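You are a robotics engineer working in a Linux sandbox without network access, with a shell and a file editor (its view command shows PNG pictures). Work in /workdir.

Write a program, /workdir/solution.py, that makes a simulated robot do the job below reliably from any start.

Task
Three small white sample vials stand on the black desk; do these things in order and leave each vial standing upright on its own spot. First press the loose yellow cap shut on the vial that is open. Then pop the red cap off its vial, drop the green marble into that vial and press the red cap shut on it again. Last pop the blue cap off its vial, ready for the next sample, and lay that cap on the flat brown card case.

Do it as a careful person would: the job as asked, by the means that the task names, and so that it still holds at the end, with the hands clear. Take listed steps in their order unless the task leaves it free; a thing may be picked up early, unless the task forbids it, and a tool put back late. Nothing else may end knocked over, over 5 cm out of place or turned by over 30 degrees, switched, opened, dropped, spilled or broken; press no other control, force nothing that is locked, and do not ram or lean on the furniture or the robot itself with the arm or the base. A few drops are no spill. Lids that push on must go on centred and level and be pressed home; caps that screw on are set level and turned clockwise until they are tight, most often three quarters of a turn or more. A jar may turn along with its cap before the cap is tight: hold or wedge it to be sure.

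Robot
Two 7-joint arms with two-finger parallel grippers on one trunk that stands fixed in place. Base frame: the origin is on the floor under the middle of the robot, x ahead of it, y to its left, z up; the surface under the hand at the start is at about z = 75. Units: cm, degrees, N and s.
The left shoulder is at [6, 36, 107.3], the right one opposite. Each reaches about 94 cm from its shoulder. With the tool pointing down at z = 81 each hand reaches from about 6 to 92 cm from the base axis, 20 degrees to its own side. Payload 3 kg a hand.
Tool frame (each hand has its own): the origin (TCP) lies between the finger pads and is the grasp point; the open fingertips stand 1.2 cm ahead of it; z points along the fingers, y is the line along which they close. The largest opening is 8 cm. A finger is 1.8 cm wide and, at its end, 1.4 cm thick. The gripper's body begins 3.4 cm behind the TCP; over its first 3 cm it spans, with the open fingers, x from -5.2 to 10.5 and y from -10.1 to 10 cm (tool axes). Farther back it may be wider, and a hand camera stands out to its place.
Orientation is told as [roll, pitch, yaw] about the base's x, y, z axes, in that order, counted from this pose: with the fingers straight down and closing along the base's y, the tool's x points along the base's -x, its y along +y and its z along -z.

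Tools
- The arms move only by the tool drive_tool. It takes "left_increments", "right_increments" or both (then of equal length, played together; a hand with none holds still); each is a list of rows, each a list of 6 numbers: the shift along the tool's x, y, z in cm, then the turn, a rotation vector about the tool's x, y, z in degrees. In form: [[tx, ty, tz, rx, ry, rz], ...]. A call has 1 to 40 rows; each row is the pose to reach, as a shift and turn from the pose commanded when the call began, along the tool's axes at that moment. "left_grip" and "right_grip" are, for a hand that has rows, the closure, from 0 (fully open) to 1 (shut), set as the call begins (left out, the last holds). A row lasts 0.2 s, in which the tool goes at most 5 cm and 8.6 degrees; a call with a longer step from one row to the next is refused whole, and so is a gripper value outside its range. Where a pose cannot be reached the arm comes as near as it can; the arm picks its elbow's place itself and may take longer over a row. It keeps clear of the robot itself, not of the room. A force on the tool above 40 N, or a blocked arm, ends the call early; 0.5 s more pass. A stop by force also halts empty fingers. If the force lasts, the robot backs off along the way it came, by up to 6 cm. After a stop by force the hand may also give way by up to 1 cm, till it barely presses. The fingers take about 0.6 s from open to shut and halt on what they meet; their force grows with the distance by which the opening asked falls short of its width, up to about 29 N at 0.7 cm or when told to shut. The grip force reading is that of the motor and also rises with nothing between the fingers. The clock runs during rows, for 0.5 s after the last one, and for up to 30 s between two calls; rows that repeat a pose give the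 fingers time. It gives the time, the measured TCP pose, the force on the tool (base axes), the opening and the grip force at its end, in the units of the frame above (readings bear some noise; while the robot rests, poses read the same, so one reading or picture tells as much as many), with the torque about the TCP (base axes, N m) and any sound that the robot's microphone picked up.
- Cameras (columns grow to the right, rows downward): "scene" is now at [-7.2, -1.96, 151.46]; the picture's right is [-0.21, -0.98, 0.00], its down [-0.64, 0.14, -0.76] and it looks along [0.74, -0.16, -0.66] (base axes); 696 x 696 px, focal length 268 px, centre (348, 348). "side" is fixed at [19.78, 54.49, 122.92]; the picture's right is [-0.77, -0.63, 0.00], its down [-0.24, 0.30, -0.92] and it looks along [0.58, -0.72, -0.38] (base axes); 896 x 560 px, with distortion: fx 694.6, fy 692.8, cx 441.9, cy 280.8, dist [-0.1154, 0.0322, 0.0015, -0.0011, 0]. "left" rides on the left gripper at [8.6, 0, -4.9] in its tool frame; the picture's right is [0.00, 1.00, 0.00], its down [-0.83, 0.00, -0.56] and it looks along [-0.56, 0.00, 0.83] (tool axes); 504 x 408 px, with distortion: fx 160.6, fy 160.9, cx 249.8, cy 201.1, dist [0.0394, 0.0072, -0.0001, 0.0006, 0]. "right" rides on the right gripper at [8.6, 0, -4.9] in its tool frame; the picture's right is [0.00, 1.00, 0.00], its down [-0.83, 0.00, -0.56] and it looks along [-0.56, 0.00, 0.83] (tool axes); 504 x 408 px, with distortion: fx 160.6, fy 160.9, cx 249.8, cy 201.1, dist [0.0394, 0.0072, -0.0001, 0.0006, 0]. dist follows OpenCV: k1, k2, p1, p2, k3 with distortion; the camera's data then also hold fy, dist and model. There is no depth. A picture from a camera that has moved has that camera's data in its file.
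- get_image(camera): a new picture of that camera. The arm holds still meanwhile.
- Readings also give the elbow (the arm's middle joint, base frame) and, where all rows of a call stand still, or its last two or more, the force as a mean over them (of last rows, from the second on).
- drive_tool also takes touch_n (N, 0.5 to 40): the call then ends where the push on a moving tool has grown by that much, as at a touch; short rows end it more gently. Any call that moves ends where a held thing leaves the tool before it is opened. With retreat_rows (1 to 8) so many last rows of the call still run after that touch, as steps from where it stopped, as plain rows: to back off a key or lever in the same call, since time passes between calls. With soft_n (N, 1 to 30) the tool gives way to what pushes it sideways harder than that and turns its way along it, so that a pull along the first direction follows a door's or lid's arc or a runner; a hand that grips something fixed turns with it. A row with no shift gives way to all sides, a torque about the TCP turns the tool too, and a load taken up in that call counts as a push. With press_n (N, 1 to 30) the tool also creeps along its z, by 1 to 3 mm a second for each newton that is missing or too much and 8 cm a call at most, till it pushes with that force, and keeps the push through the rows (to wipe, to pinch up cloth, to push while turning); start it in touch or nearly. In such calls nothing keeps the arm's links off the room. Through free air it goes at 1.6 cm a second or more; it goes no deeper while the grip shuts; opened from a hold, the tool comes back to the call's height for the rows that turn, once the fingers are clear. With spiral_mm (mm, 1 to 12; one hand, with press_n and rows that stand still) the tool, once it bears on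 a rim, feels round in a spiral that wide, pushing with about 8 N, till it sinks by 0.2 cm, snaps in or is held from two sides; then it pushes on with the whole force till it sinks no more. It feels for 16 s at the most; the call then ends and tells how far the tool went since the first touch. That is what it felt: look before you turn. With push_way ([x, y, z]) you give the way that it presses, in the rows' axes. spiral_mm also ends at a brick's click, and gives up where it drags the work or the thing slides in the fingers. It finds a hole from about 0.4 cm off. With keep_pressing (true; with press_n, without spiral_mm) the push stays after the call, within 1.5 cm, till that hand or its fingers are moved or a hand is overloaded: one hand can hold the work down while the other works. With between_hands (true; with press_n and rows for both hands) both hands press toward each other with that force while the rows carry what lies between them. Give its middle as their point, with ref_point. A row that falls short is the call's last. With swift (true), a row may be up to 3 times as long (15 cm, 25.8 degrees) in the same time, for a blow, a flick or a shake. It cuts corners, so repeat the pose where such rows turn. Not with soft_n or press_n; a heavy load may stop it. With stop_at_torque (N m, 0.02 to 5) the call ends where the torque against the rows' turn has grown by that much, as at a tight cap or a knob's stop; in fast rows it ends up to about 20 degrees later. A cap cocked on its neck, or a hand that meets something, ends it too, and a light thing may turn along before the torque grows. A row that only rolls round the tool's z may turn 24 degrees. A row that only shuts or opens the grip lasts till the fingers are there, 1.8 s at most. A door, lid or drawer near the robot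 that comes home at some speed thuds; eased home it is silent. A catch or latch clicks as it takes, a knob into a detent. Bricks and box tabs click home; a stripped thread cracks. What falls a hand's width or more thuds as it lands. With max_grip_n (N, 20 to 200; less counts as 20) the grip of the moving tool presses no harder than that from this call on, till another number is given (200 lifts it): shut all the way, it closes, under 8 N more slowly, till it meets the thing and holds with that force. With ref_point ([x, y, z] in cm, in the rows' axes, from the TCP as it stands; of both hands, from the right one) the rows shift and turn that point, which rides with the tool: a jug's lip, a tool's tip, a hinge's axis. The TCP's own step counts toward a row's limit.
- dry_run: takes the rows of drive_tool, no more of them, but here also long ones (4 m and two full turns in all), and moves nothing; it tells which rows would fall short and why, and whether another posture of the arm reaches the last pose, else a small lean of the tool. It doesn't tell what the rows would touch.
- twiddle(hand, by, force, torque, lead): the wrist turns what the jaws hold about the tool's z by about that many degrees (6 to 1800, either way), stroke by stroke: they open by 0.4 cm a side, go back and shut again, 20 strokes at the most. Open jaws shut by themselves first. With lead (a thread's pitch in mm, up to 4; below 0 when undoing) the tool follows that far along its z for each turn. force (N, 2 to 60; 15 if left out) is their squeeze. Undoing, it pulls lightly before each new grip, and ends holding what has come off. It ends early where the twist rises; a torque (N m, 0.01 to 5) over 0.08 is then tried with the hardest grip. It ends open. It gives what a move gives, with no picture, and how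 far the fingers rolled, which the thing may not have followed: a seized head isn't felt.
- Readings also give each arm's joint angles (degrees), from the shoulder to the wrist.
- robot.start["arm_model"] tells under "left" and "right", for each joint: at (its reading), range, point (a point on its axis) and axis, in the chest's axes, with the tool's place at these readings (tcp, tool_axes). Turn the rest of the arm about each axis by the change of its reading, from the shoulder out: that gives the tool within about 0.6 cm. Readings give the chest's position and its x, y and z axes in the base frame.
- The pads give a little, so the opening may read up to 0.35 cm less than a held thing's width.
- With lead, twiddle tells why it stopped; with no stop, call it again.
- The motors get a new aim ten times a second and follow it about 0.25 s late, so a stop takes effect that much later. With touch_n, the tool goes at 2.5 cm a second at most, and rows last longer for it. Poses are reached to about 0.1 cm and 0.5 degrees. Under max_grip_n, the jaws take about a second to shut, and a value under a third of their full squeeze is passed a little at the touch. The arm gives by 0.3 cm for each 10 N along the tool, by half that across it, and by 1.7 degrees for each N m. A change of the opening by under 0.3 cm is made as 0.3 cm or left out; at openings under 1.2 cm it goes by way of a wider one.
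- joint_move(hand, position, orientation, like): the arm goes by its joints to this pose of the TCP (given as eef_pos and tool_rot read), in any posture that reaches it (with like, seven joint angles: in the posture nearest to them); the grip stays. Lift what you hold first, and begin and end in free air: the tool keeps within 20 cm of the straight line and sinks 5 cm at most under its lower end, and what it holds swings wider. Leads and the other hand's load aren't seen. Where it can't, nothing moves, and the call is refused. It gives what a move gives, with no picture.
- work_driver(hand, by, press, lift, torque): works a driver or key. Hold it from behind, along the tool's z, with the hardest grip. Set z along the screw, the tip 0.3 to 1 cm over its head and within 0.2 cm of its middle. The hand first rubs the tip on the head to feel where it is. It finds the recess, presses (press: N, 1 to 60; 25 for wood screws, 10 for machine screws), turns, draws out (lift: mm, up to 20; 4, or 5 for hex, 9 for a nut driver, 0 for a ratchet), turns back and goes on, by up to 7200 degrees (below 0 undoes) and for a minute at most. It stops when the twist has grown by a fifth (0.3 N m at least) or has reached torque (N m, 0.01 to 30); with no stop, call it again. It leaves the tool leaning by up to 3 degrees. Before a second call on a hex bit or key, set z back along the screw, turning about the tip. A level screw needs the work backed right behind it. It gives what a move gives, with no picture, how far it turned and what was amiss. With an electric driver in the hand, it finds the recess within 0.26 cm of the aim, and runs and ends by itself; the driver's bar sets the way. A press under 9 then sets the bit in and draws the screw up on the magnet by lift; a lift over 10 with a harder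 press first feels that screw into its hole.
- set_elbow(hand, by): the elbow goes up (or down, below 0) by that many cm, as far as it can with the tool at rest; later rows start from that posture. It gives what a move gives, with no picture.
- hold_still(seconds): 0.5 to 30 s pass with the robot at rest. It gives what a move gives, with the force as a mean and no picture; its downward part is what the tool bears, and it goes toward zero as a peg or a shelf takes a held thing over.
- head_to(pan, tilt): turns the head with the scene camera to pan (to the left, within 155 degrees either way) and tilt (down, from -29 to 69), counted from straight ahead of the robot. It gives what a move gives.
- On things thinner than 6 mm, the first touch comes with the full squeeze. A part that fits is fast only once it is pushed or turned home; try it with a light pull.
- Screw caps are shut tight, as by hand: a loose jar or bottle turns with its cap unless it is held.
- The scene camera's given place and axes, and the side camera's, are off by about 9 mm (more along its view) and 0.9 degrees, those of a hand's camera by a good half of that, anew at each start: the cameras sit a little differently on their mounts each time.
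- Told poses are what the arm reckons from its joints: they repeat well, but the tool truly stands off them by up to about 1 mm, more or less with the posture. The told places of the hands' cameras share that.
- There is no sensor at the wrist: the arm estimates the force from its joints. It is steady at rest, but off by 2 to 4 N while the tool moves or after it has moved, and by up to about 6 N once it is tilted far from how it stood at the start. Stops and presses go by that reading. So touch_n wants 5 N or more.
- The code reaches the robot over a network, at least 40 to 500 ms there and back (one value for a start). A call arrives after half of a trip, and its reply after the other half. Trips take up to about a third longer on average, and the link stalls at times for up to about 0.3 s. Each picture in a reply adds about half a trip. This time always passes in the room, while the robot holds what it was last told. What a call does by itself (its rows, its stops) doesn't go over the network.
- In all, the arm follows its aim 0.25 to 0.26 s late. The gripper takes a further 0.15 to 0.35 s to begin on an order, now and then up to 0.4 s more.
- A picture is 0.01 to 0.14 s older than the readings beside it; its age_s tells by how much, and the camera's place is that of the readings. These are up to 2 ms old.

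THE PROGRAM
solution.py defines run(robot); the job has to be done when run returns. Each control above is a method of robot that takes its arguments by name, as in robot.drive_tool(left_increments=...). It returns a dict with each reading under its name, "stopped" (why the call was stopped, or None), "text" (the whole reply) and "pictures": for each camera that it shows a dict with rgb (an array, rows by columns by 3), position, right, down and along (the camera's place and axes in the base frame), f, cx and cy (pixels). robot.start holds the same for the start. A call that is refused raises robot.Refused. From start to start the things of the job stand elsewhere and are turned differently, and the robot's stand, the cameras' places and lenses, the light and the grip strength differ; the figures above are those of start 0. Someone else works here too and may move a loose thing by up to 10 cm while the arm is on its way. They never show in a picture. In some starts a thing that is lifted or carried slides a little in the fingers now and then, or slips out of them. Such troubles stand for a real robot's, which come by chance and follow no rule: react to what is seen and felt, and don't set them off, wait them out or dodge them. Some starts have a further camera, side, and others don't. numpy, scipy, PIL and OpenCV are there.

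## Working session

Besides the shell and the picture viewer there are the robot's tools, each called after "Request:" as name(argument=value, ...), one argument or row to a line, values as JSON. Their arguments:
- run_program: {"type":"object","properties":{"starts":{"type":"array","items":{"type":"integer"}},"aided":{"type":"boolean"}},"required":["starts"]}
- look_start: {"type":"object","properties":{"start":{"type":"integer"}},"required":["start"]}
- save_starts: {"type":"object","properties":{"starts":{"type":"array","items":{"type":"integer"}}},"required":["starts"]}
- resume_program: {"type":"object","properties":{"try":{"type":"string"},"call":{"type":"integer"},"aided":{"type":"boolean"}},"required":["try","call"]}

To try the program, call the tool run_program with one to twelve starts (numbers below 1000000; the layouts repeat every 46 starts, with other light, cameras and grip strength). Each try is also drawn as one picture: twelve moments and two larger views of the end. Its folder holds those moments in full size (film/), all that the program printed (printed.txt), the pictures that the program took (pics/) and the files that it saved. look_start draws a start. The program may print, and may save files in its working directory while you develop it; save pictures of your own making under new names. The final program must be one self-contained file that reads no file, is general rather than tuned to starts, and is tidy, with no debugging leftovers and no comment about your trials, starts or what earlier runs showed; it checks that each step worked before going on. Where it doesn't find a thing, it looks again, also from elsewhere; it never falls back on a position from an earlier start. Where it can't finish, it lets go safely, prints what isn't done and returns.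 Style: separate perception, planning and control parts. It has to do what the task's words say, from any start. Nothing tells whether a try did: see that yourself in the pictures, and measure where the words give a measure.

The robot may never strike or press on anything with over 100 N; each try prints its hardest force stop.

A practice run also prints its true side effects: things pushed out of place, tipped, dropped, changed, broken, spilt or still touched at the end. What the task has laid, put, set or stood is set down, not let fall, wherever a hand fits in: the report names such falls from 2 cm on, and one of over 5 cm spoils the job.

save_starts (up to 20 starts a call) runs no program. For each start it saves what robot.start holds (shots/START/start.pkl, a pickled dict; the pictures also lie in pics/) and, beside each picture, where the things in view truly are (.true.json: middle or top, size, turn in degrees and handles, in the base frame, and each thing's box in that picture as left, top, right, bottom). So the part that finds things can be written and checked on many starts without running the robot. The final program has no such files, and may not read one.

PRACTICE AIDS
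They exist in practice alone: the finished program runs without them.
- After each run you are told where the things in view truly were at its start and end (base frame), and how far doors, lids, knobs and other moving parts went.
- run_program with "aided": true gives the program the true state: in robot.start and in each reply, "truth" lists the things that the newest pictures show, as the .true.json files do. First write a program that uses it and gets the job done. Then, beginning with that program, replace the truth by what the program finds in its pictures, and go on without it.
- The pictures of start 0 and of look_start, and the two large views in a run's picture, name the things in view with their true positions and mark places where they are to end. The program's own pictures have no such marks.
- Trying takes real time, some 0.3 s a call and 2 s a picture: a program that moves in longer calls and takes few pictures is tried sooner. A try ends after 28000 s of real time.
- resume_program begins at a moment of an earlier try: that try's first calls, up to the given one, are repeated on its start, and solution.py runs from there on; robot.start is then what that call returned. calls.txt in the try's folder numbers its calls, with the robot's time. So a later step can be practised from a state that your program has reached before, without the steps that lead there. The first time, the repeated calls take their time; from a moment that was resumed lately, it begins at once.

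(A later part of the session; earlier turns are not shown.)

```bash
cd /workdir && cat src/p3_plan.py
```

```text
# ======================================================================================
# Planning
# ======================================================================================

Stance = namedtuple("Stance", "hand pose joints")

FINGER_ROOM = 2.0     # by how much the open fingers are wider than what they take
TIP_GAP = 0.12        # between the fingertips and what a thing stands on
HOVER = 6.5           # height over a grip from which the hand comes down
DESCENT = (HOVER, 2.0, 0.0)    # the heights over a grip from which the hand looks at the thing
LIFT = 2.5            # height over its seat at which a load is carried off and brought in
PEEK = 3.5            # how far a load stands back from its goal so that the camera sees both
BACK_OFF = 5.0        # distance from which the hand that holds a vial slides in


def opening_for(name):
    return 2 * shape_of(name).radius + FINGER_ROOM


def level_lean(lean, axis):
    """The lean at which a thing lies level that was gripped at this lean, lying flat or (with an axis) on its edge."""
    return lean if axis is None else lean - 90 * np.sign(lean - 10)


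def same_axis(first, second):
    """Whether two findings of a thing both have it flat, or both on its edge and turned alike."""
    return first is second or None not in (first, second) and abs((first - second + 90) % 180 - 90) < 15


def pinch(foot, facing, lean, outreach=0.0):
    """Poses that take a thing with the lowest part of the pads, just over the point that it stands on."""
    angle = np.radians(np.abs(lean))
    reach = 0.7 * np.sign(lean) * np.maximum(1.2 * np.sin(angle) - 0.9 * np.cos(angle), 0) + outreach
    rise = tip_drop(lean) + TIP_GAP
    return Pose(foot - heading(facing) * reach[:, None] + UP * rise[:, None], attitude(facing, lean))


def resting_pose(load, foot, rotation):
    """The tool pose(s) at which the load, or else the fingers, just touch down with the load over the foot point."""
    shape, lean, offset = shape_of(load.name), lean_of(rotation), rotation @ load.centre
    tilt = np.radians(np.abs(lean - load.lean)) * (load.name != "marble")
    rise = np.maximum(shape.height / 2 * np.cos(tilt) + shape.radius * np.sin(tilt) - offset[..., 2], tip_drop(lean))
    return Pose(foot - offset * LEVEL + np.multiply.outer(rise, UP), rotation)


def delivery_detours(rotation):
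    """Shifts from where a load touches down: to right above it, and to where it stands back from there."""
    return [UP * LIFT, UP * LIFT - PEEK * ahead_of(rotation)]


def carrying_path(load, start, end, facings, cruise, upright):
    """Poses that lift the load's underside to a height, take it across and lower it, and how far each has turned.

    The hand turns from the one facing to the other while it crosses; it may come upright for that.
    """
    first, last = (pose.position + pose.rotation @ load.centre for pose in (start, end))
    leans, cruise = [lean_of(pose.rotation) for pose in (start, end)], cruise + shape_of(load.name).height / 2
    crossing = max(np.linalg.norm((last - first) * LEVEL) / 0.8, np.ptp(facings) / 2.5, np.ptp(leans) / 2.5, 1)
    knots = np.cumsum([0, abs(cruise - first[2]) + 0.01, crossing + 30 * upright, abs(cruise - last[2]) + 0.01])
    steps = np.linspace(0, knots[-1], int(knots[-1]) + 2)[1:]
    part = np.interp(steps, knots, [0, 0, 1, 1])
    centres = first + np.outer(part, last - first)
    centres[:, 2] = np.interp(steps, knots, [first[2], cruise, cruise, last[2]])
    turned, lean = part, np.interp(part, [0, 1], leans)
    if upright:
        turned = np.interp(part, [0.15, 0.85], [0, 1])
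        lean = np.interp(part, [0, 0.3, 0.7, 1], [leans[0], 0, 0, leans[1]])
    rotations = attitude(np.interp(turned, [0, 1], facings), lean)
    return Pose(centres - rotations @ load.centre, rotations), turned


def balls(centres, radius, comfort):
    """Obstacles as rows of centre, radius and the gap that is comfortable."""
    return np.column_stack([centres, np.broadcast_to(radius, len(centres)), np.full(len(centres), comfort)])


def cylinder_balls(centre, shape):
    core = min(shape.radius, shape.height / 2)
    axis = centre + np.outer(np.linspace(-1, 1, 4) * (shape.height / 2 - core), UP)
    rim = centre + UP * (shape.height / 2 - 0.2) + heading(np.arange(0, 360, 45)) * (shape.radius - 0.2)
    return np.vstack([balls(axis, core, 2.0), balls(rim, 0.3, 2.0)])


def card_points(centre, yaw, inset, spacing):
    """A grid of points over the card case, at the height of the given centre."""
    ticks = [np.linspace(-half, half, 2 * int(np.ceil(half / spacing)) + 1) for half in CARD_SIZE[:2] / 2 - inset]
    across, lengthwise = combinations(*ticks)
    return centre + np.outer(across, heading(yaw)) + np.outer(lengthwise, heading(yaw + 90))


def card_balls(centre, yaw):
    return balls(card_points(centre - 0.4 * UP, yaw, 0.6, 1.0), 1.0, 1.0)


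def outside(hull, points):
    """How far the points lie outside a hull on the floor plan."""
    return (points[..., :2] @ hull.equations[:, :2].T + hull.equations[:, 2]).max(axis=-1)


def unease(gap, comfort):
    """Cost of passing something at a gap: nothing from the comfortable gap on, endless at a touch."""
    return np.where(gap > 0.2, 2 * np.maximum(comfort / np.maximum(gap, 0.2) - 1, 0) ** 2, np.inf)


def tilt_cost(tilt):
    return np.where(np.abs(tilt) < 32, (tilt / 16) ** 2, np.inf)


class Planner:
    """Chooses hands, attitudes and routes that keep clear of the desk, the things and the other arm."""

    SWINGS = np.concatenate([np.arange(-12.0, 13.0, 3.0), np.arange(18.0, 343.0, 12.0)])
    GRIP_LEANS = np.array([-24.0, -12.0, 0.0, 12.0, 24.0, 33.0, 39.0, 42.0, 44.0, 46.0, 48.5, 51.0])
    HOLD_LEANS = np.array([52.0, 58.0])
    PULL_LEANS = np.array([58.0, 64.0, 70.0])
    HOLD_OFFSET = (0.6, 2.7)    # the TCP stands this far behind a held vial's axis and over the desk
    SWIVELS = (0.0, -30.0, 30.0)
    CRUISE_HEIGHTS = (2.5, 4.5, 6.5, 8.0, 10.0, 13.0)
    TURNING_COST = 0.025        # for each degree that a joint turns while the hand carries something
    PALM_CORNERS = box_corners(PALM)

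    def __init__(self, arms, scene, postures):
        self.arms, self.scene, self.postures = arms, scene, postures
        self.shunned = []    # tool poses at which something went wrong

    # ---- what is in the way ----

    def obstacles(self, *ignored):
        """The things on the desk but the ignored ones."""
        parts = [balls(self.scene.tall, self.scene.TALL_RADIUS, 3.5)]
        for name, centre in self.scene.places.items():
            if name not in ignored:
                parts.append(card_balls(centre, self.scene.yaws[name]) if name == "card"
                             else cylinder_balls(centre, shape_of(name)))
        return np.vstack(parts)

    def arm_balls(self, hand):
        arm, joints = self.arms[hand], self.postures[hand]
        pose = arm.pose(joints)
        shell = box_edges(hand_boxes(4.0), 2.5) @ pose.rotation.T + pose.position
        return np.vstack([balls(shell, 0.5, 2.0), balls(arm.links(joints[None])[0], arm.LINK_RADII, 2.0)])

    def outline(self, hand, joints):
        """Points that span the floor plan of the palm, then of the wrist, then of the rest of the arm."""
        arm = self.arms[hand]
        poses = arm.forward(joints)[0]
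        rims = arm.links(joints)[:, :, None] + arm.LINK_RADII[:, None, None] * heading(np.arange(0, 360, 45))
        return (self.PALM_CORNERS @ poses.rotation.transpose(0, 2, 1) + poses.position[:, None],
                rims[:, :2].reshape(len(joints), -1, 3), rims[:, 2:].reshape(len(joints), -1, 3))

    def known_ground(self, *more):
        """The floor plan between the shoulders and the things that were seen; furniture may stand beyond it."""
        shoulders = [arm.shoulder for arm in self.arms.values()]
        return ConvexHull(np.vstack([shoulders, self.scene.ground(), self.scene.tall, *more])[:, :2])

    def risk(self, hand, joints, poses, boxes, obstacles, caution=1.0):
        """Cost of each posture from its nearness to the obstacles and to the desk."""
        arm = self.arms[hand]
        links = arm.links(joints)
        centres, radii, comfort = obstacles[:, :3], obstacles[:, 3], obstacles[:, 4] * caution
        gaps = np.min([cdist(links[:, k], centres) - radius for k, radius in enumerate(arm.LINK_RADII)], axis=0)
        near = np.nonzero(cdist(poses.position, centres) < 20 + radii + comfort)
        local = np.einsum("nji,nj->ni", poses.rotation[near[0]], centres[near[1]] - poses.position[near[0]])
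        gaps[near] = np.minimum(gaps[near], box_distance(boxes, local))
        palm_height = (poses.rotation[:, 2] @ self.PALM_CORNERS.T).min(axis=1) + poses.position[:, 2]
        wrist_height = (links[..., 2] - arm.LINK_RADII).min(axis=1)
        return (unease(gaps - radii, comfort).max(axis=1, initial=0)
                + unease(palm_height - self.scene.floor, 0.9 * caution)
                + unease(wrist_height - self.scene.floor, 1.2 * caution))

    def rate(self, hand, poses, detours, boxes, obstacles):
        """Cost and best posture for each pose; the worst of the pose and its shifts by the detours counts."""
        costs, joints = zip(*[self.rate_swivel(hand, poses, swivel, detours, boxes, obstacles)
                              for swivel in self.SWIVELS])
        costs = np.array(costs) + np.abs(self.SWIVELS)[:, None] / 20
        best = costs.argmin(axis=0), np.arange(costs.shape[1])
        costs, joints = costs[best], np.array(joints)[best]
        for pose in self.shunned:
            near = np.linalg.norm((poses.position - pose.position) * LEVEL, axis=1) < BACK_OFF + 1
            costs += 3 * (near & (np.sum(poses.rotation * pose.rotation, axis=(1, 2)) > 2.85))
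        return costs, joints

    def rate_swivel(self, hand, poses, swivel, detours, boxes, obstacles):
        arm, ground = self.arms[hand], self.known_ground()
        joints, miss = arm.solve(poses, swivel)
        costs = np.where(miss < 0.3, 0.0, np.inf)
        for detour in [0.0] + detours:
            usable = np.isfinite(costs)
            if not usable.any():
                break
            moved = Pose((poses.position + detour)[usable], poses.rotation[usable])
            posture, miss = arm.refine(moved, joints[usable], 8)
            strain = np.where(miss < 0.1, arm.strain(posture), np.inf)
            exposure = sum(0.4 * np.maximum(outside(ground, part).max(axis=1) - 4, 0)
                           for part in self.outline(hand, posture)[:2])
            costs[usable] = np.maximum(costs[usable],
                                       strain + exposure + self.risk(hand, posture, moved, boxes, obstacles))
        return costs, joints

    def blindness(self, poses, name):
        """Cost of each grip from the things that would hide the named one from the camera as the hand comes down."""
        target, things = self.scene.places[name], self.obstacles(name, "card")
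        eyes = poses.position + poses.rotation @ CAMERA_SEAT + np.multiply.outer(DESCENT, UP)[:, None]
        lines = eyes + np.multiply.outer(np.linspace(0, 0.8, 9), target - eyes)
        things = things[np.linalg.norm(things[:, :3] - target, axis=1) < 15]
        gaps = (cdist(lines.reshape(-1, 3), things[:, :3]) - things[:, 3]).min(axis=1, initial=np.inf)
        return 4 * (gaps.reshape(-1, len(poses.position)).min(axis=0) < shape_of(name).radius)

    def bearing(self, hand, point):
        """The azimuth of a point from the hand's shoulder."""
        return azimuth_of(point - self.arms[hand].shoulder)

    @staticmethod
    def stance(hand, poses, joints, index):
        return Stance(hand, Pose(poses.position[index], poses.rotation[index]), joints[index])

    @staticmethod
    def cheapest(options, purpose):
        """The plan of the cheapest of the options, which are (cost, plan)."""
        cost, plan = min(options, key=lambda option: option[0])
        if not np.isfinite(cost):
            raise Setback(f"no way to {purpose}")
        return plan

    # ---- grips ----

    def rate_contact(self, hand, poses, detours, name, foot):
        """Cost and posture for each pose at which the fingers stand open round a thing that rests on the foot point."""
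        return self.rate(hand, poses, detours, hand_boxes(opening_for(name)),
                         self.obstacles(name, *self.scene.bearers(foot)))

    def pick(self, name, goals, level):
        """The grip on a thing from which the same hand can bring it, level or not, to one of the goals."""
        foot, axis = self.scene.places[name] - UP * self.scene.rise(name), self.scene.yaws.get(name)
        outreaches = [0.0, 0.3, 0.55] if name == "marble" else [0.0]
        put_swing, put_lean = combinations(self.SWINGS, self.GRIP_LEANS)
        options = []
        for hand in HANDS:
            facings = self.bearing(hand, foot) + self.SWINGS if axis is None else [axis, axis + 180]
            facing, lean, outreach = combinations(facings, self.GRIP_LEANS, outreaches)
            grips = pinch(foot, facing, lean, outreach)
            costs, joints = self.rate_contact(hand, grips, [UP * HOVER], name, foot)
            tilt = level_lean(lean, axis)[:, None] - put_lean
            tilting = np.where(tilt == 0, 0, np.inf) if level else tilt_cost(tilt)
            onward = np.inf
            for goal in goals:
                puts = pinch(goal, self.bearing(hand, goal) + put_swing, put_lean)
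                put_costs, put_joints = self.rate_contact(hand, puts, delivery_detours(puts.rotation), name, goal)
                turning = self.TURNING_COST * cdist(joints, put_joints, "chebyshev")
                onward = np.minimum(onward, (put_costs + tilting + turning).min(axis=1))
            costs += onward + self.blindness(grips, name) + ((lean - 38) / 35) ** 2 + (outreach / 0.25) ** 2
            options.append((costs.min(), self.stance(hand, grips, joints, costs.argmin())))
        return self.cheapest(options, f"take the {name} to its place")

    def put(self, hand, load, goals, penalties, level=False):
        """The stance that brings a load down, level or not, on one of the goals (foot points), and that goal."""
        leans = [load.lean] + [lean for lean in self.GRIP_LEANS if 3 < abs(lean - load.lean) < 32 and not level]
        index, swing, lean = combinations(np.arange(len(goals)), self.SWINGS, leans)
        poses = resting_pose(load, goals[index], attitude(self.bearing(hand, goals[index]) + swing, lean))
        costs, joints = self.rate_contact(hand, poses, delivery_detours(poses.rotation), load.name, goals[0])
        turning = self.TURNING_COST * np.abs(joints - self.postures[hand]).max(axis=1)
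        costs += penalties[index] + tilt_cost(lean - load.lean) + turning
        best = costs.argmin()
        return self.cheapest([(costs[best], (self.stance(hand, poses, joints, best), goals[index[best]]))],
                             f"put the {load.name} down")

    def pop(self, colour):
        """Stances of the hand that holds a vial and of the one that pulls its cap, facing each other."""
        vial, cap = f"{colour} vial", f"{colour} cap"
        mouth, obstacles = self.scene.top(vial), self.obstacles(vial, cap)
        hold_facing, hold_lean = combinations(np.arange(-180.0, 180.0, 5.0), self.HOLD_LEANS)
        pull_facing, pull_lean = combinations(np.arange(-180.0, 180.0, 5.0), self.PULL_LEANS)
        back, height = self.HOLD_OFFSET
        holds = Pose(mouth - back * heading(hold_facing) + (height - SHAPES["vial"].height) * UP,
                     attitude(hold_facing, hold_lean))
        pulls = pinch(mouth, pull_facing, pull_lean)
        skew = np.abs((pull_facing - hold_facing[:, None]) % 360 - 180)
        crowding, gaps = np.full(skew.shape, np.inf), {}
        for i, j in zip(*np.nonzero(skew <= 40)):
            key = (hold_lean[i], pull_lean[j], skew[i, j])
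            if key not in gaps:
                gaps[key] = self.hand_gap(Pose(holds.position[i], holds.rotation[i]),
                                          Pose(pulls.position[j], pulls.rotation[j]))
            crowding[i, j] = unease(gaps[key], 2.0)
        retreat, boxes, options = -BACK_OFF * heading(hold_facing), hand_boxes(opening_for(cap)), []
        for holder, puller in (HANDS, HANDS[::-1]):
            hold_costs, hold_joints = self.rate(holder, holds, [retreat / 2, retreat, retreat + UP * HOVER],
                                                boxes, obstacles)
            pull_costs, pull_joints = self.rate(puller, pulls, [UP * HOVER], boxes, obstacles)
            costs = hold_costs[:, None] + pull_costs + crowding
            i, j = np.unravel_index(costs.argmin(), costs.shape)
            options.append((costs[i, j], (self.stance(holder, holds, hold_joints, i),
                                          self.stance(puller, pulls, pull_joints, j))))
        return self.cheapest(options, f"get both hands to the {vial}")

    @staticmethod
    def hand_gap(hold, pull):
        """The least gap between the two hands, pads left out, before and after a cap has come off."""
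        boxes = PALM + shanks(opening_for("cap"))
        shell = box_edges(boxes)
        return min(box_distance(boxes, (shell @ a.rotation.T + a.position - b.position) @ b.rotation).min()
                   for raised in (pull, shifted(pull, UP * 1.5)) for a, b in ((hold, raised), (raised, hold)))

    # ---- places to put a thing ----

    def free_spots(self, near):
        """Foot points on the desk among the things, clear of all of them, and what speaks against each."""
        others, things = self.obstacles(), ConvexHull(self.scene.ground()[:, :2])
        east, north = combinations(*[np.arange(-16.0, 16.1, 2.0)] * 2)
        spots = np.column_stack([near[0] + east, near[1] + north, np.full(len(east), self.scene.desk)])
        room = (cdist(spots[:, :2], others[:, :2]) - others[:, 3]).min(axis=1)
        penalties = unease(room - 2.0, 2.5) + unease(1.0 - outside(things, spots), 1.5) + np.hypot(east, north) / 6
        keep = np.argsort(penalties)[:16]
        return spots[keep], penalties[keep]

    def card_spots(self):
        """Foot points on the card case at which a cap lies on it, and what speaks against each."""
        top = self.scene.places["card"] + UP * CARD_SIZE[2] / 2
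        spots = np.vstack([card_points(top, self.scene.yaws["card"], SHAPES["cap"].radius + margin, spacing)
                           for margin, spacing in ((0.4, 1.6), (0.0, 4.0))])
        return spots, np.linalg.norm(spots - top, axis=1) ** 2 / 3

    # ---- free motion ----

    def nearby(self, stance, shift):
        """The stance shifted, in the same kind of posture."""
        pose = shifted(stance.pose, shift)
        joints = self.arms[stance.hand].refine(Pose(pose.position[None], pose.rotation[None]), stance.joints[None], 12)
        return Stance(stance.hand, pose, joints[0][0])

    def parking(self, hand):
        """A stance high up before the shoulder, out of the way of the work."""
        arm = self.arms[hand]
        position = arm.shoulder + [38.0, 5.0 * arm.inward, 2.0]
        joints = arm.solve(Pose(position[None], TOOL_DOWN[None]))[0][0]
        joints[6] = np.clip(self.postures[hand][6], arm.low[6] + 10, arm.high[6] - 10)
        return Stance(hand, arm.pose(joints), joints)

    def viewpoint(self, hand, target, swing, lean, height):
        """A stance from which the hand's camera sees the target. It faces about swing degrees off the arm's line."""
        offsets, backs = combinations(np.arange(-45.0, 46.0, 15.0), np.arange(0.0, 21.0, 4.0))
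        bearing = self.bearing(hand, target)
        rotations = attitude(bearing + swing + offsets, np.full(len(offsets), lean))
        sight = rotations @ SIGHT_LINE
        eyes = target + sight * (height / sight[:, 2:]) - np.outer(backs, heading(bearing))
        poses = Pose(eyes - rotations @ CAMERA_SEAT, rotations)
        costs, joints = self.rate(hand, poses, [], hand_boxes(FULL_OPENING), self.obstacles())
        costs += (offsets / 30) ** 2 + (backs / 8) ** 2
        return self.cheapest([(costs.min(), self.stance(hand, poses, joints, costs.argmin()))], "look at the desk")

    def surroundings(self, hand, opening):
        """The shape of a hand with its load, and all that it must keep off on its way."""
        load = self.scene.loads[hand]
        boxes = hand_boxes(opening) + ([box(load.centre, [0.8 * shape_of(load.name).radius] * 3)] if load else [])
        return boxes, np.vstack([self.obstacles(), self.arm_balls(other(hand))])

    def ferry(self, start, goal, opening):
        """Closely spaced stances that carry the load straight to a stance, as low as is safe, or else None."""
        hand, arm, here = goal.hand, self.arms[goal.hand], self.postures[goal.hand]
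        swept = arm.forward(np.linspace(here, goal.joints, 30))[0].rotation
        swept[[0, -1]] = start.rotation, goal.pose.rotation
        facings = np.unwrap(azimuth_of(ahead_of(swept)), period=360)[[0, -1]]
        most_strain = arm.strain(np.array([here, goal.joints])).max() + 2.5
        boxes, obstacles = self.surroundings(hand, opening)
        options = []
        for height, upright in itertools.product(self.CRUISE_HEIGHTS, {False, np.ptp(facings) > 90}):
            path, turned = carrying_path(self.scene.loads[hand], start, goal.pose, facings,
                                         self.scene.desk + height, upright)
            joints, miss = arm.refine(path, here + np.outer(turned, goal.joints - here), 16)
            smooth = miss.max() < 0.1 and np.abs(np.diff(np.vstack([here, joints]), axis=0)).max() < 12
            strain = arm.strain(joints)
            cost = np.sum(self.risk(hand, joints, path, boxes, obstacles) + strain
                          + 0.1 * (path.position[:, 2] - self.scene.desk))
            if smooth and strain.max() < most_strain and np.isfinite(cost):
                options.append((cost, [self.stance(hand, path, joints, index) for index in range(len(joints))]))
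        return self.cheapest(options, "carry it") if options else None

    def route(self, goal, opening):
        """Postures to pass on the way to a stance, with the joints turning evenly from one to the next.

        The arm keeps off the obstacles, and within the floor plan that its two end postures span.
        """
        hand, arm, here = goal.hand, self.arms[goal.hand], self.postures[goal.hand]
        boxes, obstacles = self.surroundings(hand, opening)
        ground = self.known_ground(*np.concatenate(self.outline(hand, np.array([here, goal.joints])), axis=1))

        def leg_cost(start, end):
            count = int(np.ceil(np.abs(end - start).max() / 3))
            if count == 0:
                return 0.0
            joints = start + np.outer(np.arange(0.5, count) / count, end - start)
            beyond = np.maximum(outside(ground, np.concatenate(self.outline(hand, joints), axis=1)).max(axis=1), 0)
            risk = self.risk(hand, joints, arm.forward(joints)[0], boxes, obstacles, caution=1.6)
            return np.sum(0.3 + risk + 2 * beyond ** 2)

        def lifts(stance):
            homeward = -heading(self.bearing(hand, stance.pose.position))
            raised = [self.nearby(stance, UP * up + homeward * back).joints
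                      for up, back in ((4, 0), (4, 7), (10, 4), (18, 8), (20, 18), (28, 12))]
            return [(joints, leg_cost(stance.joints, joints)) for joints in [stance.joints] + raised]

        pairs = itertools.product(lifts(Stance(hand, arm.pose(here), here)), lifts(goal))
        return self.cheapest([(first + leg_cost(leave, arrive) + last, [leave, arrive, goal.joints])
                              for (leave, first), (arrive, last) in pairs], f"move the {hand} hand")
```

```bash
cd /workdir && cat src/p4_control.py src/p5_task.py
```

```text
# ======================================================================================
# Control
# ======================================================================================

class Driver:
    """Moves the arms, and keeps the latest readings and the pose that each hand was last told."""

    HOP = np.array([25.0, 25.0, 30.0, 30.0, 45.0, 45.0, 60.0])   # the most that each joint turns in one call
    MOST_ROWS = 40
    GUARD = 12.0        # a push of so many N ends a careful move
    MOST_FORCE = 31.0   # a cap is not pressed or pulled on from here

    def __init__(self, robot, arms):
        self.robot, self.arms, self.readings = robot, arms, robot.start
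        self.postures, self.aims, self.sounds = {}, {}, []
        self.note(robot.start, {hand: self.pose(hand) for hand in HANDS})

    def note(self, readings, aims):
        self.readings = readings
        self.sounds += [line for line in readings["text"].splitlines() if line.startswith("heard")]
        self.postures.update({hand: np.array(readings[f"{hand}_joint angles"]) for hand in HANDS})
        self.aims.update({hand: self.pose(hand) for hand in aims} if readings["stopped"] else aims)
        if readings["stopped"]:
            raise Setback(f"a move was cut short ({readings['stopped']})")

    def pose(self, hand):
        rotation = Rotation.from_euler("xyz", self.readings[f"{hand}_tool_rot"], degrees=True).as_matrix()
        return Pose(np.array(self.readings[f"{hand}_eef_pos"]), rotation @ TOOL_DOWN)

    def lag(self, hand):
        """The way from where the hand is to where it was told to be."""
        return self.aims[hand].position - self.pose(hand).position

    def width(self, hand):
        return self.readings[f"{hand}_width"]

    def lifting_force(self, hand):
        return self.readings[f"{hand}_ft_force"][2]

    def heard(self, sound):
        return any(sound in line for line in self.sounds)

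    def order(self, control, aims, **arguments):
        try:
            readings = control(**arguments)
        except self.robot.Refused as refusal:
            raise Setback(f"a move was refused ({refusal})") from refusal
        self.note(readings, aims)

    def photograph(self, hand):
        return self.robot.get_image(camera=hand)["pictures"][hand]

    def drive(self, paths, **options):
        """Take one or both hands through their lists of closely spaced poses."""
        for hand, path in paths.items():
            start = self.aims[hand]
            options[f"{hand}_increments"] = [
                np.append((pose.position - start.position) @ start.rotation, spin_between(start, pose)).tolist()
                for pose in path]
        self.order(self.robot.drive_tool, {hand: path[-1] for hand, path in paths.items()}, **options)

    def grip(self, hand, opening):
        if abs(opening - self.width(hand)) > 0.25:
            self.drive({hand: [self.aims[hand]] * 2}, **{f"{hand}_grip": 1 - opening / FULL_OPENING})

    def move(self, hand, *corners, step=1.5, **options):
        """Go in straight lines through the poses."""
        ends = zip([self.aims[hand], *corners], corners)
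        path = [pose for start, end in ends for pose in between(start, end, step, 4.0)]
        for first in range(0, len(path), self.MOST_ROWS):
            self.drive({hand: path[first:first + self.MOST_ROWS]}, **options)

    def ease(self, hand, goal, may_touch=False):
        """Go straight to a pose, slowly and ready to stop at a touch."""
        try:
            if np.linalg.norm(goal.position - self.aims[hand].position) > 0.05:
                self.move(hand, goal, step=0.45, touch_n=self.GUARD)
        except Setback:
            if not may_touch:
                raise
        if np.linalg.norm(self.lag(hand)) > 0.4 + 0.4 * may_touch or "leant on" in self.readings["text"]:
            raise Setback(f"the {hand} arm is hindered")

    def travel(self, goal, postures):
        """Go through free air to a stance, in hops short enough to stay on the planned way."""
        hand, hops = goal.hand, []
        for start, end in zip([self.postures[hand]] + postures, postures):
            count = int(np.ceil((np.abs(end - start) / self.HOP).max() - 0.05))
            hops += list(np.linspace(start, end, count + 1)[1:])
        stops = [(self.arms[hand].pose(joints), joints) for joints in hops[:-1]] + [(goal.pose, goal.joints)]
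        for pose, joints in stops:
            self.hop(Stance(hand, pose, joints))

    def hop(self, stance):
        angles = Rotation.from_matrix(stance.pose.rotation @ TOOL_DOWN).as_euler("xyz", degrees=True)
        self.order(self.robot.joint_move, {stance.hand: stance.pose}, hand=stance.hand,
                   position=stance.pose.position.tolist(), orientation=angles.tolist(), like=stance.joints.tolist())

    def glide(self, stances):
        """Go slowly through closely spaced stances, putting the elbow right whenever it has wandered."""
        hand = stances[0].hand
        for indices in np.array_split(np.arange(len(stances)), len(stances) // 16 + 1):
            self.drive({hand: [stances[index].pose for index in indices]})
            if np.abs(self.postures[hand] - stances[indices[-1]].joints).max() > 8:
                self.hop(stances[indices[-1]])

    def touch_down(self, hand):
        """Lower the hand until something stops it, and let it rest there; tells how far it sank."""
        start = self.aims[hand]
        for depth in np.arange(0.35, 2.5, 0.35):
            self.move(hand, shifted(start, -depth * UP))
            if self.lag(hand)[2] < -0.2:
                sunk = start.position[2] - self.pose(hand).position[2]
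                self.move(hand, shifted(start, (0.08 - sunk) * UP))
                return sunk
        raise Setback(f"there is nothing under the {hand} hand")

    def strain(self, steps, sound, play):
        """Shift hands up or down step by step, each on its line, until the sound is heard; then let the force off.

        It ends unheard at the greatest force, or when a hand has gone further than the play. Tells if it was heard.
        """
        starts = {hand: self.aims[hand] for hand in steps}
        idle = {hand: self.lifting_force(hand) for hand in steps}
        for _ in range(24):
            gone = {hand: self.pose(hand).position - starts[hand].position for hand in steps}
            if self.heard(sound) or any(abs(self.lifting_force(hand) - idle[hand]) > self.MOST_FORCE
                                        or abs(gone[hand][2]) > play for hand in steps):
                break
            self.drive({hand: [shifted(self.aims[hand], step * UP - 0.6 * gone[hand] * LEVEL)]
                        for hand, step in steps.items()})
        self.drive({hand: [shifted(start, (self.pose(hand).position - start.position) * UP)] * 2
                    for hand, start in starts.items()})
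        return self.heard(sound)

    def press_until_snap(self, hand):
        return self.strain({hand: -0.2}, "snap", play=1.2)

    def pull_until_pop(self, holder, puller):
        """Draw the cap up while the holder keeps the vial down on the desk."""
        self.sounds.clear()
        return self.strain({holder: -0.16, puller: 0.16}, "pop", play=1.0)




# ======================================================================================
# The job
# ======================================================================================

Step = namedtuple("Step", "words needs done action")


class Job:
    """The steps of the job, each checked and, after a setback, tried afresh."""

    ATTEMPTS = 6
    HIGH_LOOKS = [(110, 0, 33), (180, -15, 33), (260, 0, 33), (0, 30, 37)]    # swing, lean and height of each
    TALL_LOOKS = [(0, 15, 42), (90, 15, 42)]
    CLOSE_LOOKS = [(0, 30, 19), (180, 15, 19)]

    def __init__(self, robot):
        self.arms = {hand: Arm(robot.start, hand) for hand in HANDS}
        self.driver = Driver(robot, self.arms)
        self.eyes, self.first_pictures = Eyes(), robot.start["pictures"]
        self.scene, self.loads = self.eyes.scene, self.eyes.scene.loads
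        self.planner = Planner(self.arms, self.scene, self.driver.postures)
        self.ways_out = {}     # for each hand in a tight place, in the order they went in, the poses to leave by
        self.laid = None       # the thing that was last set down on the card case
        self.inspected = False

    # ---- getting about ----

    def go(self, stance):
        hand = stance.hand
        self.back_out(hand)
        stances = self.loads[hand] and self.planner.ferry(self.driver.aims[hand], stance, self.driver.width(hand))
        if stances:
            self.driver.glide(stances)
        else:
            self.driver.travel(stance, self.planner.route(stance, self.driver.width(hand)))

    def parked(self, hand):
        return np.linalg.norm(self.planner.parking(hand).pose.position - self.driver.aims[hand].position) < 2

    def park(self, hand):
        if not self.parked(hand):
            self.go(self.planner.parking(hand))

    def back_out(self, hand):
        """Leave a tight place the way the hand came."""
        if hand in self.ways_out:
            self.driver.move(hand, *reversed(self.ways_out.pop(hand)))

    # ---- looking ----

    def look(self, hand):
        """Update the scene from the hand's camera; tells what was seen."""
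        picture = self.driver.photograph(hand)
        return self.eyes.digest(hand, self.driver.pose(hand), picture)

    def look_from(self, hand, target, view):
        """Look at a point of the desk from a view, if the hand can get there; tells what was seen."""
        try:
            stance = self.planner.viewpoint(hand, np.append(target[:2], self.scene.desk), *view)
            self.park(other(hand))
            self.go(stance)
        except Setback as setback:
            print(f"A view is left out: {setback}.")
            return set()
        return self.look(hand)

    def overlook(self):
        """Look over the desk from high up, with both hands and from all round."""
        for hand, view in itertools.product(HANDS, self.HIGH_LOOKS):
            self.driver.grip(hand, FULL_OPENING)
            self.look_from(hand, self.scene.middle(), view)
        self.eyes.map_card()

    def survey(self):
        """Find the things, gauge the cameras and map what stands in the arms' way."""
        self.eyes.glance(self.first_pictures)
        self.overlook()
        self.eyes.map_tall_things()
        for view in self.TALL_LOOKS * bool(len(self.scene.tall)):
            target = self.scene.tall.mean(axis=0)
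            self.look_from(min(HANDS, key=lambda hand: np.linalg.norm(self.arms[hand].shoulder - target)), target, view)
        self.eyes.map_tall_things()
        self.scene.homes = dict(self.scene.places)

    def find(self, name):
        """Make sure of a thing's place, looking from close by and then from all round if it has gone."""
        for hand, view in itertools.product(sorted(HANDS, key=self.parked), self.CLOSE_LOOKS):
            if name not in self.scene.places and name != "card":
                self.look_from(hand, self.scene.last_places.get(name, self.scene.middle()), view)
        if name not in self.scene.places:
            self.eyes.album.clear()
            self.overlook()
        if name not in self.scene.places:
            raise Setback(f"the {name} is nowhere to be seen")

    def drift(self, hand, name, planned):
        """Look at a thing and tell how far it is from where it was planned for, which must be little."""
        if name not in self.look(hand):
            self.scene.forget(name)
            raise Setback(f"the {name} is not where it was")
        shift = self.scene.places[name] - planned
        if np.linalg.norm(shift) > 0.8:
            raise Setback(f"the {name} has moved")
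        return shift

    # ---- handling ----

    def approach(self, grip, name, standoffs):
        """Bring the open fingers round a thing by way of the standoffs, looking at it before each stage."""
        hand, planned = grip.hand, self.scene.places[name]
        self.driver.grip(hand, opening_for(name))
        self.go(self.planner.nearby(grip, standoffs[0]))
        for standoff in standoffs[1:] + [0.0, 0.0]:
            self.ways_out.setdefault(hand, []).append(self.driver.aims[hand])
            self.driver.ease(hand, shifted(grip.pose, self.drift(hand, name, planned) + standoff))

    def holds(self, hand, name):
        return abs(self.driver.width(hand) + 0.15 - 2 * shape_of(name).radius) < 0.2

    def clasp(self, hand, name):
        self.driver.grip(hand, 0.0)
        if not self.holds(hand, name):
            self.scene.forget(name)
            raise Setback(f"the fingers have no good hold of the {name}")

    def take_up(self, hand, name, pose):
        """Note that the thing that was gripped at this pose now rides with the hand."""
        centre = (self.scene.places[name] - pose.position) @ pose.rotation
        self.loads[hand] = Load(name, centre * [1, 0, 1], level_lean(lean_of(pose.rotation), self.scene.yaws.get(name)))
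        self.scene.forget(name)
        self.ways_out[hand] = [shifted(pose, LIFT * UP)]

    def load_place(self, hand):
        return self.driver.aims[hand].position + self.driver.aims[hand].rotation @ self.loads[hand].centre

    def let_go(self, hand):
        """Open the fingers and leave; tells what the hand's camera sees then."""
        name = self.loads[hand].name
        self.scene.last_places[name] = self.load_place(hand)
        self.driver.grip(hand, opening_for(name))
        self.loads[hand] = None
        self.back_out(hand)
        return self.look(hand)

    def pick(self, name, goals, level=False):
        """Lift a thing with the hand that suits it and the goals; tells which hand."""
        grip, axis = self.planner.pick(name, goals, level), self.scene.yaws.get(name)
        self.park(other(grip.hand))
        self.approach(grip, name, list(np.outer(DESCENT[:-1], UP)))
        if not same_axis(axis, self.scene.yaws.get(name)):
            raise Setback(f"the {name} does not lie as it seemed to")
        self.clasp(grip.hand, name)
        self.take_up(grip.hand, name, self.driver.pose(grip.hand))
        self.back_out(grip.hand)
        return grip.hand

    def carry(self, hand, target, plan, gap):
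        """Bring the load down to a gap over the goal that plan chooses on the target thing, or till it touches."""
        planned = self.scene.places.get(target)
        stance, goal = plan()
        rotation = stance.pose.rotation
        above, peek = delivery_detours(rotation)
        self.go(self.planner.nearby(stance, peek))
        if target:
            goal = goal + self.drift(hand, target, planned)
        down = resting_pose(self.loads[hand], goal, rotation)
        self.ways_out[hand] = [shifted(down, peek), shifted(down, above)]
        self.driver.move(hand, shifted(down, above), step=0.8)
        self.driver.sounds.clear()
        self.driver.ease(hand, shifted(down, 0.8 * UP))
        self.look(hand)
        self.driver.ease(hand, shifted(resting_pose(self.loads[hand], goal, rotation), gap * UP), may_touch=True)
        if not self.holds(hand, self.loads[hand].name):
            raise Setback(f"the {self.loads[hand].name} has slipped")

    def carry_to_vial(self, name, vial, gap):
        """Pick up a thing and hold it at a gap over the mouth of a vial; tells with which hand."""
        level = name != "marble"
        hand = self.pick(name, [self.scene.top(vial)], level)
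        self.carry(hand, vial, lambda: self.planner.put(
            hand, self.loads[hand], self.scene.top(vial)[None], np.zeros(1), level), gap)
        return hand

    def set_down(self, hand, on_card=False):
        """Lay the load on the card case, or on a free spot of the desk nearby."""
        spots = self.planner.card_spots() if on_card else self.planner.free_spots(self.driver.aims[hand].position)
        self.carry(hand, "card" if on_card else None, lambda: self.planner.put(hand, self.loads[hand], *spots), 0.05)
        if self.driver.touch_down(hand) > 0.7 * CARD_SIZE[2] and on_card:
            self.scene.forget("card")
        self.laid = self.loads[hand].name if on_card else None
        self.let_go(hand)

    def lay_flat(self, name):
        """Lay a cap down that stands on its edge."""
        self.set_down(self.pick(name, self.planner.free_spots(self.scene.places[name])[0][:3]))

    # ---- the steps ----

    def close_vial(self, colour):
        cap = f"{colour} cap"
        if cap in self.scene.yaws:
            return self.lay_flat(cap)
        hand = self.carry_to_vial(cap, f"{colour} vial", 0.4)
        if not self.driver.press_until_snap(hand):
            raise Setback(f"the {cap} did not snap shut")
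        self.scene.seat_cap(colour)
        self.let_go(hand)

    def open_vial(self, colour, onto_card=False):
        vial, cap = f"{colour} vial", f"{colour} cap"
        hold, pull = self.planner.pop(colour)
        retreat = -BACK_OFF * ahead_of(hold.pose.rotation)
        self.park(hold.hand)
        self.approach(pull, cap, list(np.outer(DESCENT[:-1], UP)))
        self.approach(hold, cap, [retreat + HOVER * UP, retreat])
        self.clasp(hold.hand, vial)
        self.clasp(pull.hand, cap)
        gripped = self.driver.pose(pull.hand)
        if not self.driver.pull_until_pop(hold.hand, pull.hand):
            raise Setback(f"the {cap} did not come off")
        self.scene.shut.remove(colour)
        self.take_up(pull.hand, cap, gripped)
        self.driver.grip(hold.hand, opening_for(vial))
        self.back_out(hold.hand)
        self.park(hold.hand)
        self.back_out(pull.hand)
        self.set_down(pull.hand, onto_card and self.reaches_card(pull.hand))

    def reaches_card(self, hand):
        try:
            return "card" in self.scene.places and self.planner.put(hand, self.loads[hand], *self.planner.card_spots())
        except Setback:
            return False

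    def drop_marble(self):
        self.let_go(self.carry_to_vial("marble", "red vial", 0.1))

    def lay_on_card(self, name):
        if name in self.scene.yaws:
            return self.lay_flat(name)
        spots, penalties = self.planner.card_spots()
        nearest = [min(spots, key=lambda spot: np.linalg.norm(spot - arm.shoulder)) for arm in self.arms.values()]
        self.set_down(self.pick(name, [spots[penalties.argmin()]] + nearest), on_card=True)

    def inspect(self):
        """See that each vial's cap or mouth shows where the top of that vial was at first."""
        unseen = {f"{colour} cap" if colour in self.scene.shut else f"{colour} vial" for colour in COLOURS}
        for hand, view in itertools.product(sorted(HANDS, key=self.parked), self.HIGH_LOOKS[::-1]):
            if unseen:
                unseen -= self.look_from(hand, self.scene.middle(), view)
        if unseen:
            raise Setback(f"not seen at the height of a standing vial: {', '.join(sorted(unseen))}")
        for vial in (f"{colour} vial" for colour in COLOURS):
            shift = np.linalg.norm(self.scene.places[vial] - self.scene.homes.get(vial, self.scene.places[vial]))
            if shift > shape_of(vial).radius:
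                print(f"The {vial} stands {shift:.1f} cm from where it was at first.")
        self.inspected = True

    def steps(self):
        scene = self.scene
        return [
            Step("find the things on the desk", [], lambda: bool(scene.homes), self.survey),
            Step("press the yellow cap shut", ["yellow cap", "yellow vial"],
                 lambda: "yellow" in scene.shut, lambda: self.close_vial("yellow")),
            Step("pop the red cap off", ["marble", "red cap"],
                 lambda: "red" not in scene.shut, lambda: self.open_vial("red")),
            Step("drop the marble into the red cap's vial", ["red vial", "red cap", "marble"],
                 lambda: scene.in_vial("marble", "red vial"), self.drop_marble),
            Step("press the red cap shut", ["red cap", "red vial"],
                 lambda: "red" in scene.shut, lambda: self.close_vial("red")),
            Step("pop the blue cap off", ["blue cap"],
                 lambda: "blue" not in scene.shut, lambda: self.open_vial("blue", onto_card=True)),
            Step("lay the blue cap on the card case", ["card", "blue cap"],
                 lambda: self.laid == "blue cap" and scene.on_card("blue cap"), lambda: self.lay_on_card("blue cap")),
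            Step("see that the vials stand upright", [], lambda: self.inspected, self.inspect),
            Step("take the hands clear", [], lambda: all(map(self.parked, HANDS)), self.park_both),
        ]

    def park_both(self):
        for hand in HANDS:
            self.park(hand)

    # ---- setbacks ----

    def recover(self):
        """After a setback: let go of what is not carried, leave the tight places and put down what is."""
        for hand in reversed(list(self.ways_out)):
            self.free_fingers(hand)
            self.back_out(hand)
        for hand in HANDS:
            self.free_fingers(hand)
            if self.loads[hand]:
                self.park(other(hand))
                self.set_down(hand)
            elif not self.parked(hand):
                self.look(hand)

    def free_fingers(self, hand):
        if self.loads[hand] and self.driver.width(hand) < 0.5:
            self.scene.last_places[self.loads[hand].name] = self.load_place(hand)
            self.loads[hand] = None
        if not self.loads[hand] and self.driver.width(hand) < 3.4:
            self.driver.grip(hand, opening_for("vial"))

    @staticmethod
    def attempt(action):
        """Run an action; a setback is reported, not raised."""
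        try:
            action()
            return True
        except Setback as setback:
            print(f"Setback: {setback}.")
            return False

    def perform(self, step):
        if self.ways_out or any(self.loads.values()):
            self.recover()
        for name in step.needs:
            self.find(name)
        if not step.done():
            step.action()

    def achieve(self, step):
        for _ in range(self.ATTEMPTS):
            if not step.done() and not self.attempt(lambda: self.perform(step)):
                self.planner.shunned += self.driver.aims.values()
                any(self.attempt(self.recover) for _ in range(3))
        return step.done()

    def run(self):
        steps = self.steps()
        for index, step in enumerate(steps):
            if not self.achieve(step):
                self.attempt(self.park_both)
                print("Not done: " + "; ".join(left.words for left in steps[index:-1]) + ".")
                return
        print("The job is done.")


def run(robot):
    Job(robot).run()
```

```bash
cd /workdir && cat mon.py mon2.py mon3.py gi.py build.sh mocks.sh
```

```text
from replay import *
def surveyed(r):
    f=r+'/survey.pkl'
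    if not os.path.exists(f):
        for i,d,e in steps(r):
            if e.scene.homes: break
            e.digest(d['hand'],Pose(*d['pose']),d['picture'])
        tab=[t for d in looks(r)[:10] for t in d['truth'] if t['name']=='tablet'][0]['centre']
        pickle.dump((e.album,e.mounts,e.scene.middle(),np.r_[np.array(tab[:2])-[50.1,-26.8],0],dict(e.scene.places)),open(f,'wb'))
    al,m,mid,o,pl=pickle.load(open(f,'rb'))
    return [View(s,p,m[s]) for s,p in al],mid,o,pl
def draw(v,c,yaw,half,z0,z1,col,im):
    t=np.linspace(-1,1,60); w=heading(np.array(yaw*1.))
    P=np.vstack([c*LEVEL+np.outer(t*half,w)+z*UP for z in(z0,z1)]+[c*LEVEL+s*half*w+np.outer((z0+z1)/2+t*(z1-z0)/2,UP) for s in(-1,1)])
    for p in v.project(P):
        if np.abs(p).max()<2000: cv2.circle(im,tuple(int(x) for x in p),1,col,-1)
if __name__=='__main__':
    ims=[]
    for r in runs(sys.argv[1:]):
        V,mid,o,_=surveyed(r)
        for v in V[2:]:
            im=np.ascontiguousarray((255*(v.rgb/255)**.5).astype(np.uint8))
            draw(v,np.array([88.7,-21.6,0])+o,43,33,84,121.5,(255,0,0),im)
            if v.source=='scene': im=im[100:508,150:654]
            ims.append(im)
    while len(ims)%4: ims.append(ims[0]*0)
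    cv2.imwrite('v/a.png',cv2.resize(np.vstack([np.hstack(ims[i:i+4]) for i in range(0,len(ims),4)]),None,fx=.8,fy=.8,interpolation=cv2.INTER_AREA)[...,::-1])
from mon import *
RS=runs(['013*','014*','015_start2[2-9]','017_start[035]','018_start[124]'])
def feats(v):
    s=cv2.GaussianBlur(v.rgb,(0,0),1.5); L=np.log(s.mean(2)+6); W=(s[...,0]-s[...,2])/(s.mean(2)+8); m=own_hand_mask(v)
    return [np.where(m,np.nan,x).astype(np.float32) for x in (L,W)]
def one(r):
    V,mid,o,_=surveyed(r); V=[v for v in V if v.source in HANDS]; F=[feats(v) for v in V]
    c=np.array([88.7,-21.6,0])+o; w=heading(np.array(43.)); n=heading(np.array(133.)); ds=np.arange(-6,8.01,.25); out=[]
    for z in (81,82,83,84,85,86,87):
        P=c+z*UP+np.linspace(-28,28,29)[:,None,None]*w+ds[:,None]*n
        T=np.array([[top_view(v,f,P) for f in fs] for v,fs in zip(V,F)])
        out.append([np.nanmean(np.tanh((T[:,k,:,4:]-T[:,k,:,:-4])/s),axis=(0,1)) for k,s in enumerate((.2,.08))])
    return np.array(out)
if __name__=='__main__':
    import multiprocessing as mp
    A=np.array(mp.Pool(2).map(one,RS)); np.save('v/A.npy',A); ds=np.arange(-6,8.01,.25)[2:-2]
    for k in (0,1):
        for j,z in enumerate((81,82,83,84,85,86,87)):
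            m=A[:,j,k].mean(0); print('LW'[k],z,'peak',ds[m.argmax()],m.max().round(2),'sd of peak',ds[A[:,j,k].argmax(1)].std().round(2),'min',A[:,j,k].max(1).min().round(2), m[::4].round(2))
from mon import *
RS=runs(['013*','014*','015_start2[2-9]','017_start[035]','018_start[124]'])
def one(r):
    V,mid,o,_=surveyed(r); V=[v for v in V if v.source in HANDS][:10]; t=time.process_time()
    f=find_screen(V,mid+UP*SCREEN_RISE,40); d=f.centre-np.array([88.7,-21.6,0])-o
    return '%s merit %.2f yaw %.1f normal %.2f along %.1f cpu %.1f'%(r[5:],f.merit,f.yaw,d@heading(np.array(133.)),d@heading(np.array(43.)),time.process_time()-t)
if __name__=='__main__':
    import multiprocessing as mp
    print('\n'.join(mp.Pool(2).map(one,RS)))
from replay import *
RS=runs(['013*','014*','015*','017*','018*'])
def one(r):
    rows=[]; cards=[]; true={}
    import __main__
    mounts=pickle.load(open(r+'/survey.pkl','rb'))[1] if os.path.exists(r+'/survey.pkl') else None
    if mounts is None:
        import mon; mon.surveyed(r); mounts=pickle.load(open(r+'/survey.pkl','rb'))[1]
    for i,d in enumerate(looks(r)):
        true.update(d['got']); v=View(d['hand'],d['picture'],mounts[d['hand']])
        sm=cv2.GaussianBlur(v.rgb,(0,0),1.0); R_,G,B=sm.transpose(2,0,1); m=sm.mean(2)+8
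        for c in COLOURS:
            n=c+' vial'
            if c in d['shut'] or n not in d['seen'] or 'marble' not in true or (d['load'] and d['load'][0]=='marble'): continue
            mouth=d['est'][n]+2*UP; px=v.project(mouth+np.multiply.outer([.25,.5,.75,RIM_RADIUS],CIRCLE)); o=[]
            *ins,rim=sample((G-(R_+B)/2)/m,px); o.append(np.percentile(ins,88)-np.median(rim))
            *i1,r1=sample((G-R_)/m,px); *i2,r2=sample((G-B)/m,px); o.append(np.percentile(np.minimum(i1-np.median(r1),i2-np.median(r2)),88))
            rows.append((r[5:],i,c,np.linalg.norm((true['marble']-mouth)[:2])<1,*o))
        if d.get('mapped') and 'card' in true and i%3==0:
            rng=np.random.default_rng(i); f=find_card([v],true['card']+UP*.6+heading(rng.uniform(0,360,1))[0]*7,11)
            cards.append((r[5:],i,f.merit,np.linalg.norm((f.centre-true['card'])[:2])))
    return rows,cards
if __name__=='__main__':
    import multiprocessing as mp
    X=mp.Pool(2).map(one,RS); rows=[x for a,b in X for x in a]; cards=[x for a,b in X for x in b]; pickle.dump((rows,cards),open('v/gi.pkl','wb'))
    for k in (4,5):
        neg=sorted([x for x in rows if not x[3] and np.isfinite(x[k])],key=lambda x:-x[k]); pos=np.sort([x[k] for x in rows if x[3]])
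        print(len(neg),[(x[0],x[1],x[2],round(float(x[k]),2)) for x in neg[:8]]); print(len(pos),np.percentile(pos,[0,5,10,20,30,50,70,90]))
    C=np.array([c[2:] for c in cards])
    for lo,hi in ((0,.3),(.3,.4),(.4,.5),(.5,.6),(.6,.66),(.66,.75),(.75,.85),(.85,1.01)):
        s=C[(C[:,0]>=lo)&(C[:,0]<hi),1]; print(lo,len(s),'within 1:',(s<1).sum(),'within 2:',(s<2).sum())
#!/bin/bash
# build.sh [stub|dev|final] [out]
cd /workdir/src; out=../${2:-solution.py}
case $1 in
 stub) cat p0_head.py p1_body.py p2_scene.py p2_stub.py p3_plan.py p4_control.py p5_task.py trace.py > $out;;
 dev) cat p0_head.py p1_body.py p2_vision.py p2_scene.py p2_percept.py p3_plan.py p4_control.py p5_task.py trace.py > $out;;
 faults) cat p0_head.py p1_body.py p2_vision.py p2_scene.py p2_percept.py p3_plan.py p4_control.py p5_task.py trace.py faults.py > $out;;
 final) cat p0_head.py p1_body.py p2_vision.py p2_scene.py p2_percept.py p3_plan.py p4_control.py p5_task.py > $out;;
esac
#!/bin/bash
cd /workdir; ./build.sh stub sol_stub.py; a=(); b=(); i=0
for n in "$@"; do if (( i++ % 2 )); then b+=($n); else a+=($n); fi; done
export OMP_NUM_THREADS=1 OPENBLAS_NUM_THREADS=1
python mock.py sol_stub "${a[@]}" > /tmp/m1 2>&1 &  python mock.py sol_stub "${b[@]}" > /tmp/m2 2>&1; wait; cat /tmp/m1 /tmp/m2 | uniq -c | cut -c7- | grep -v "job is done"
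```

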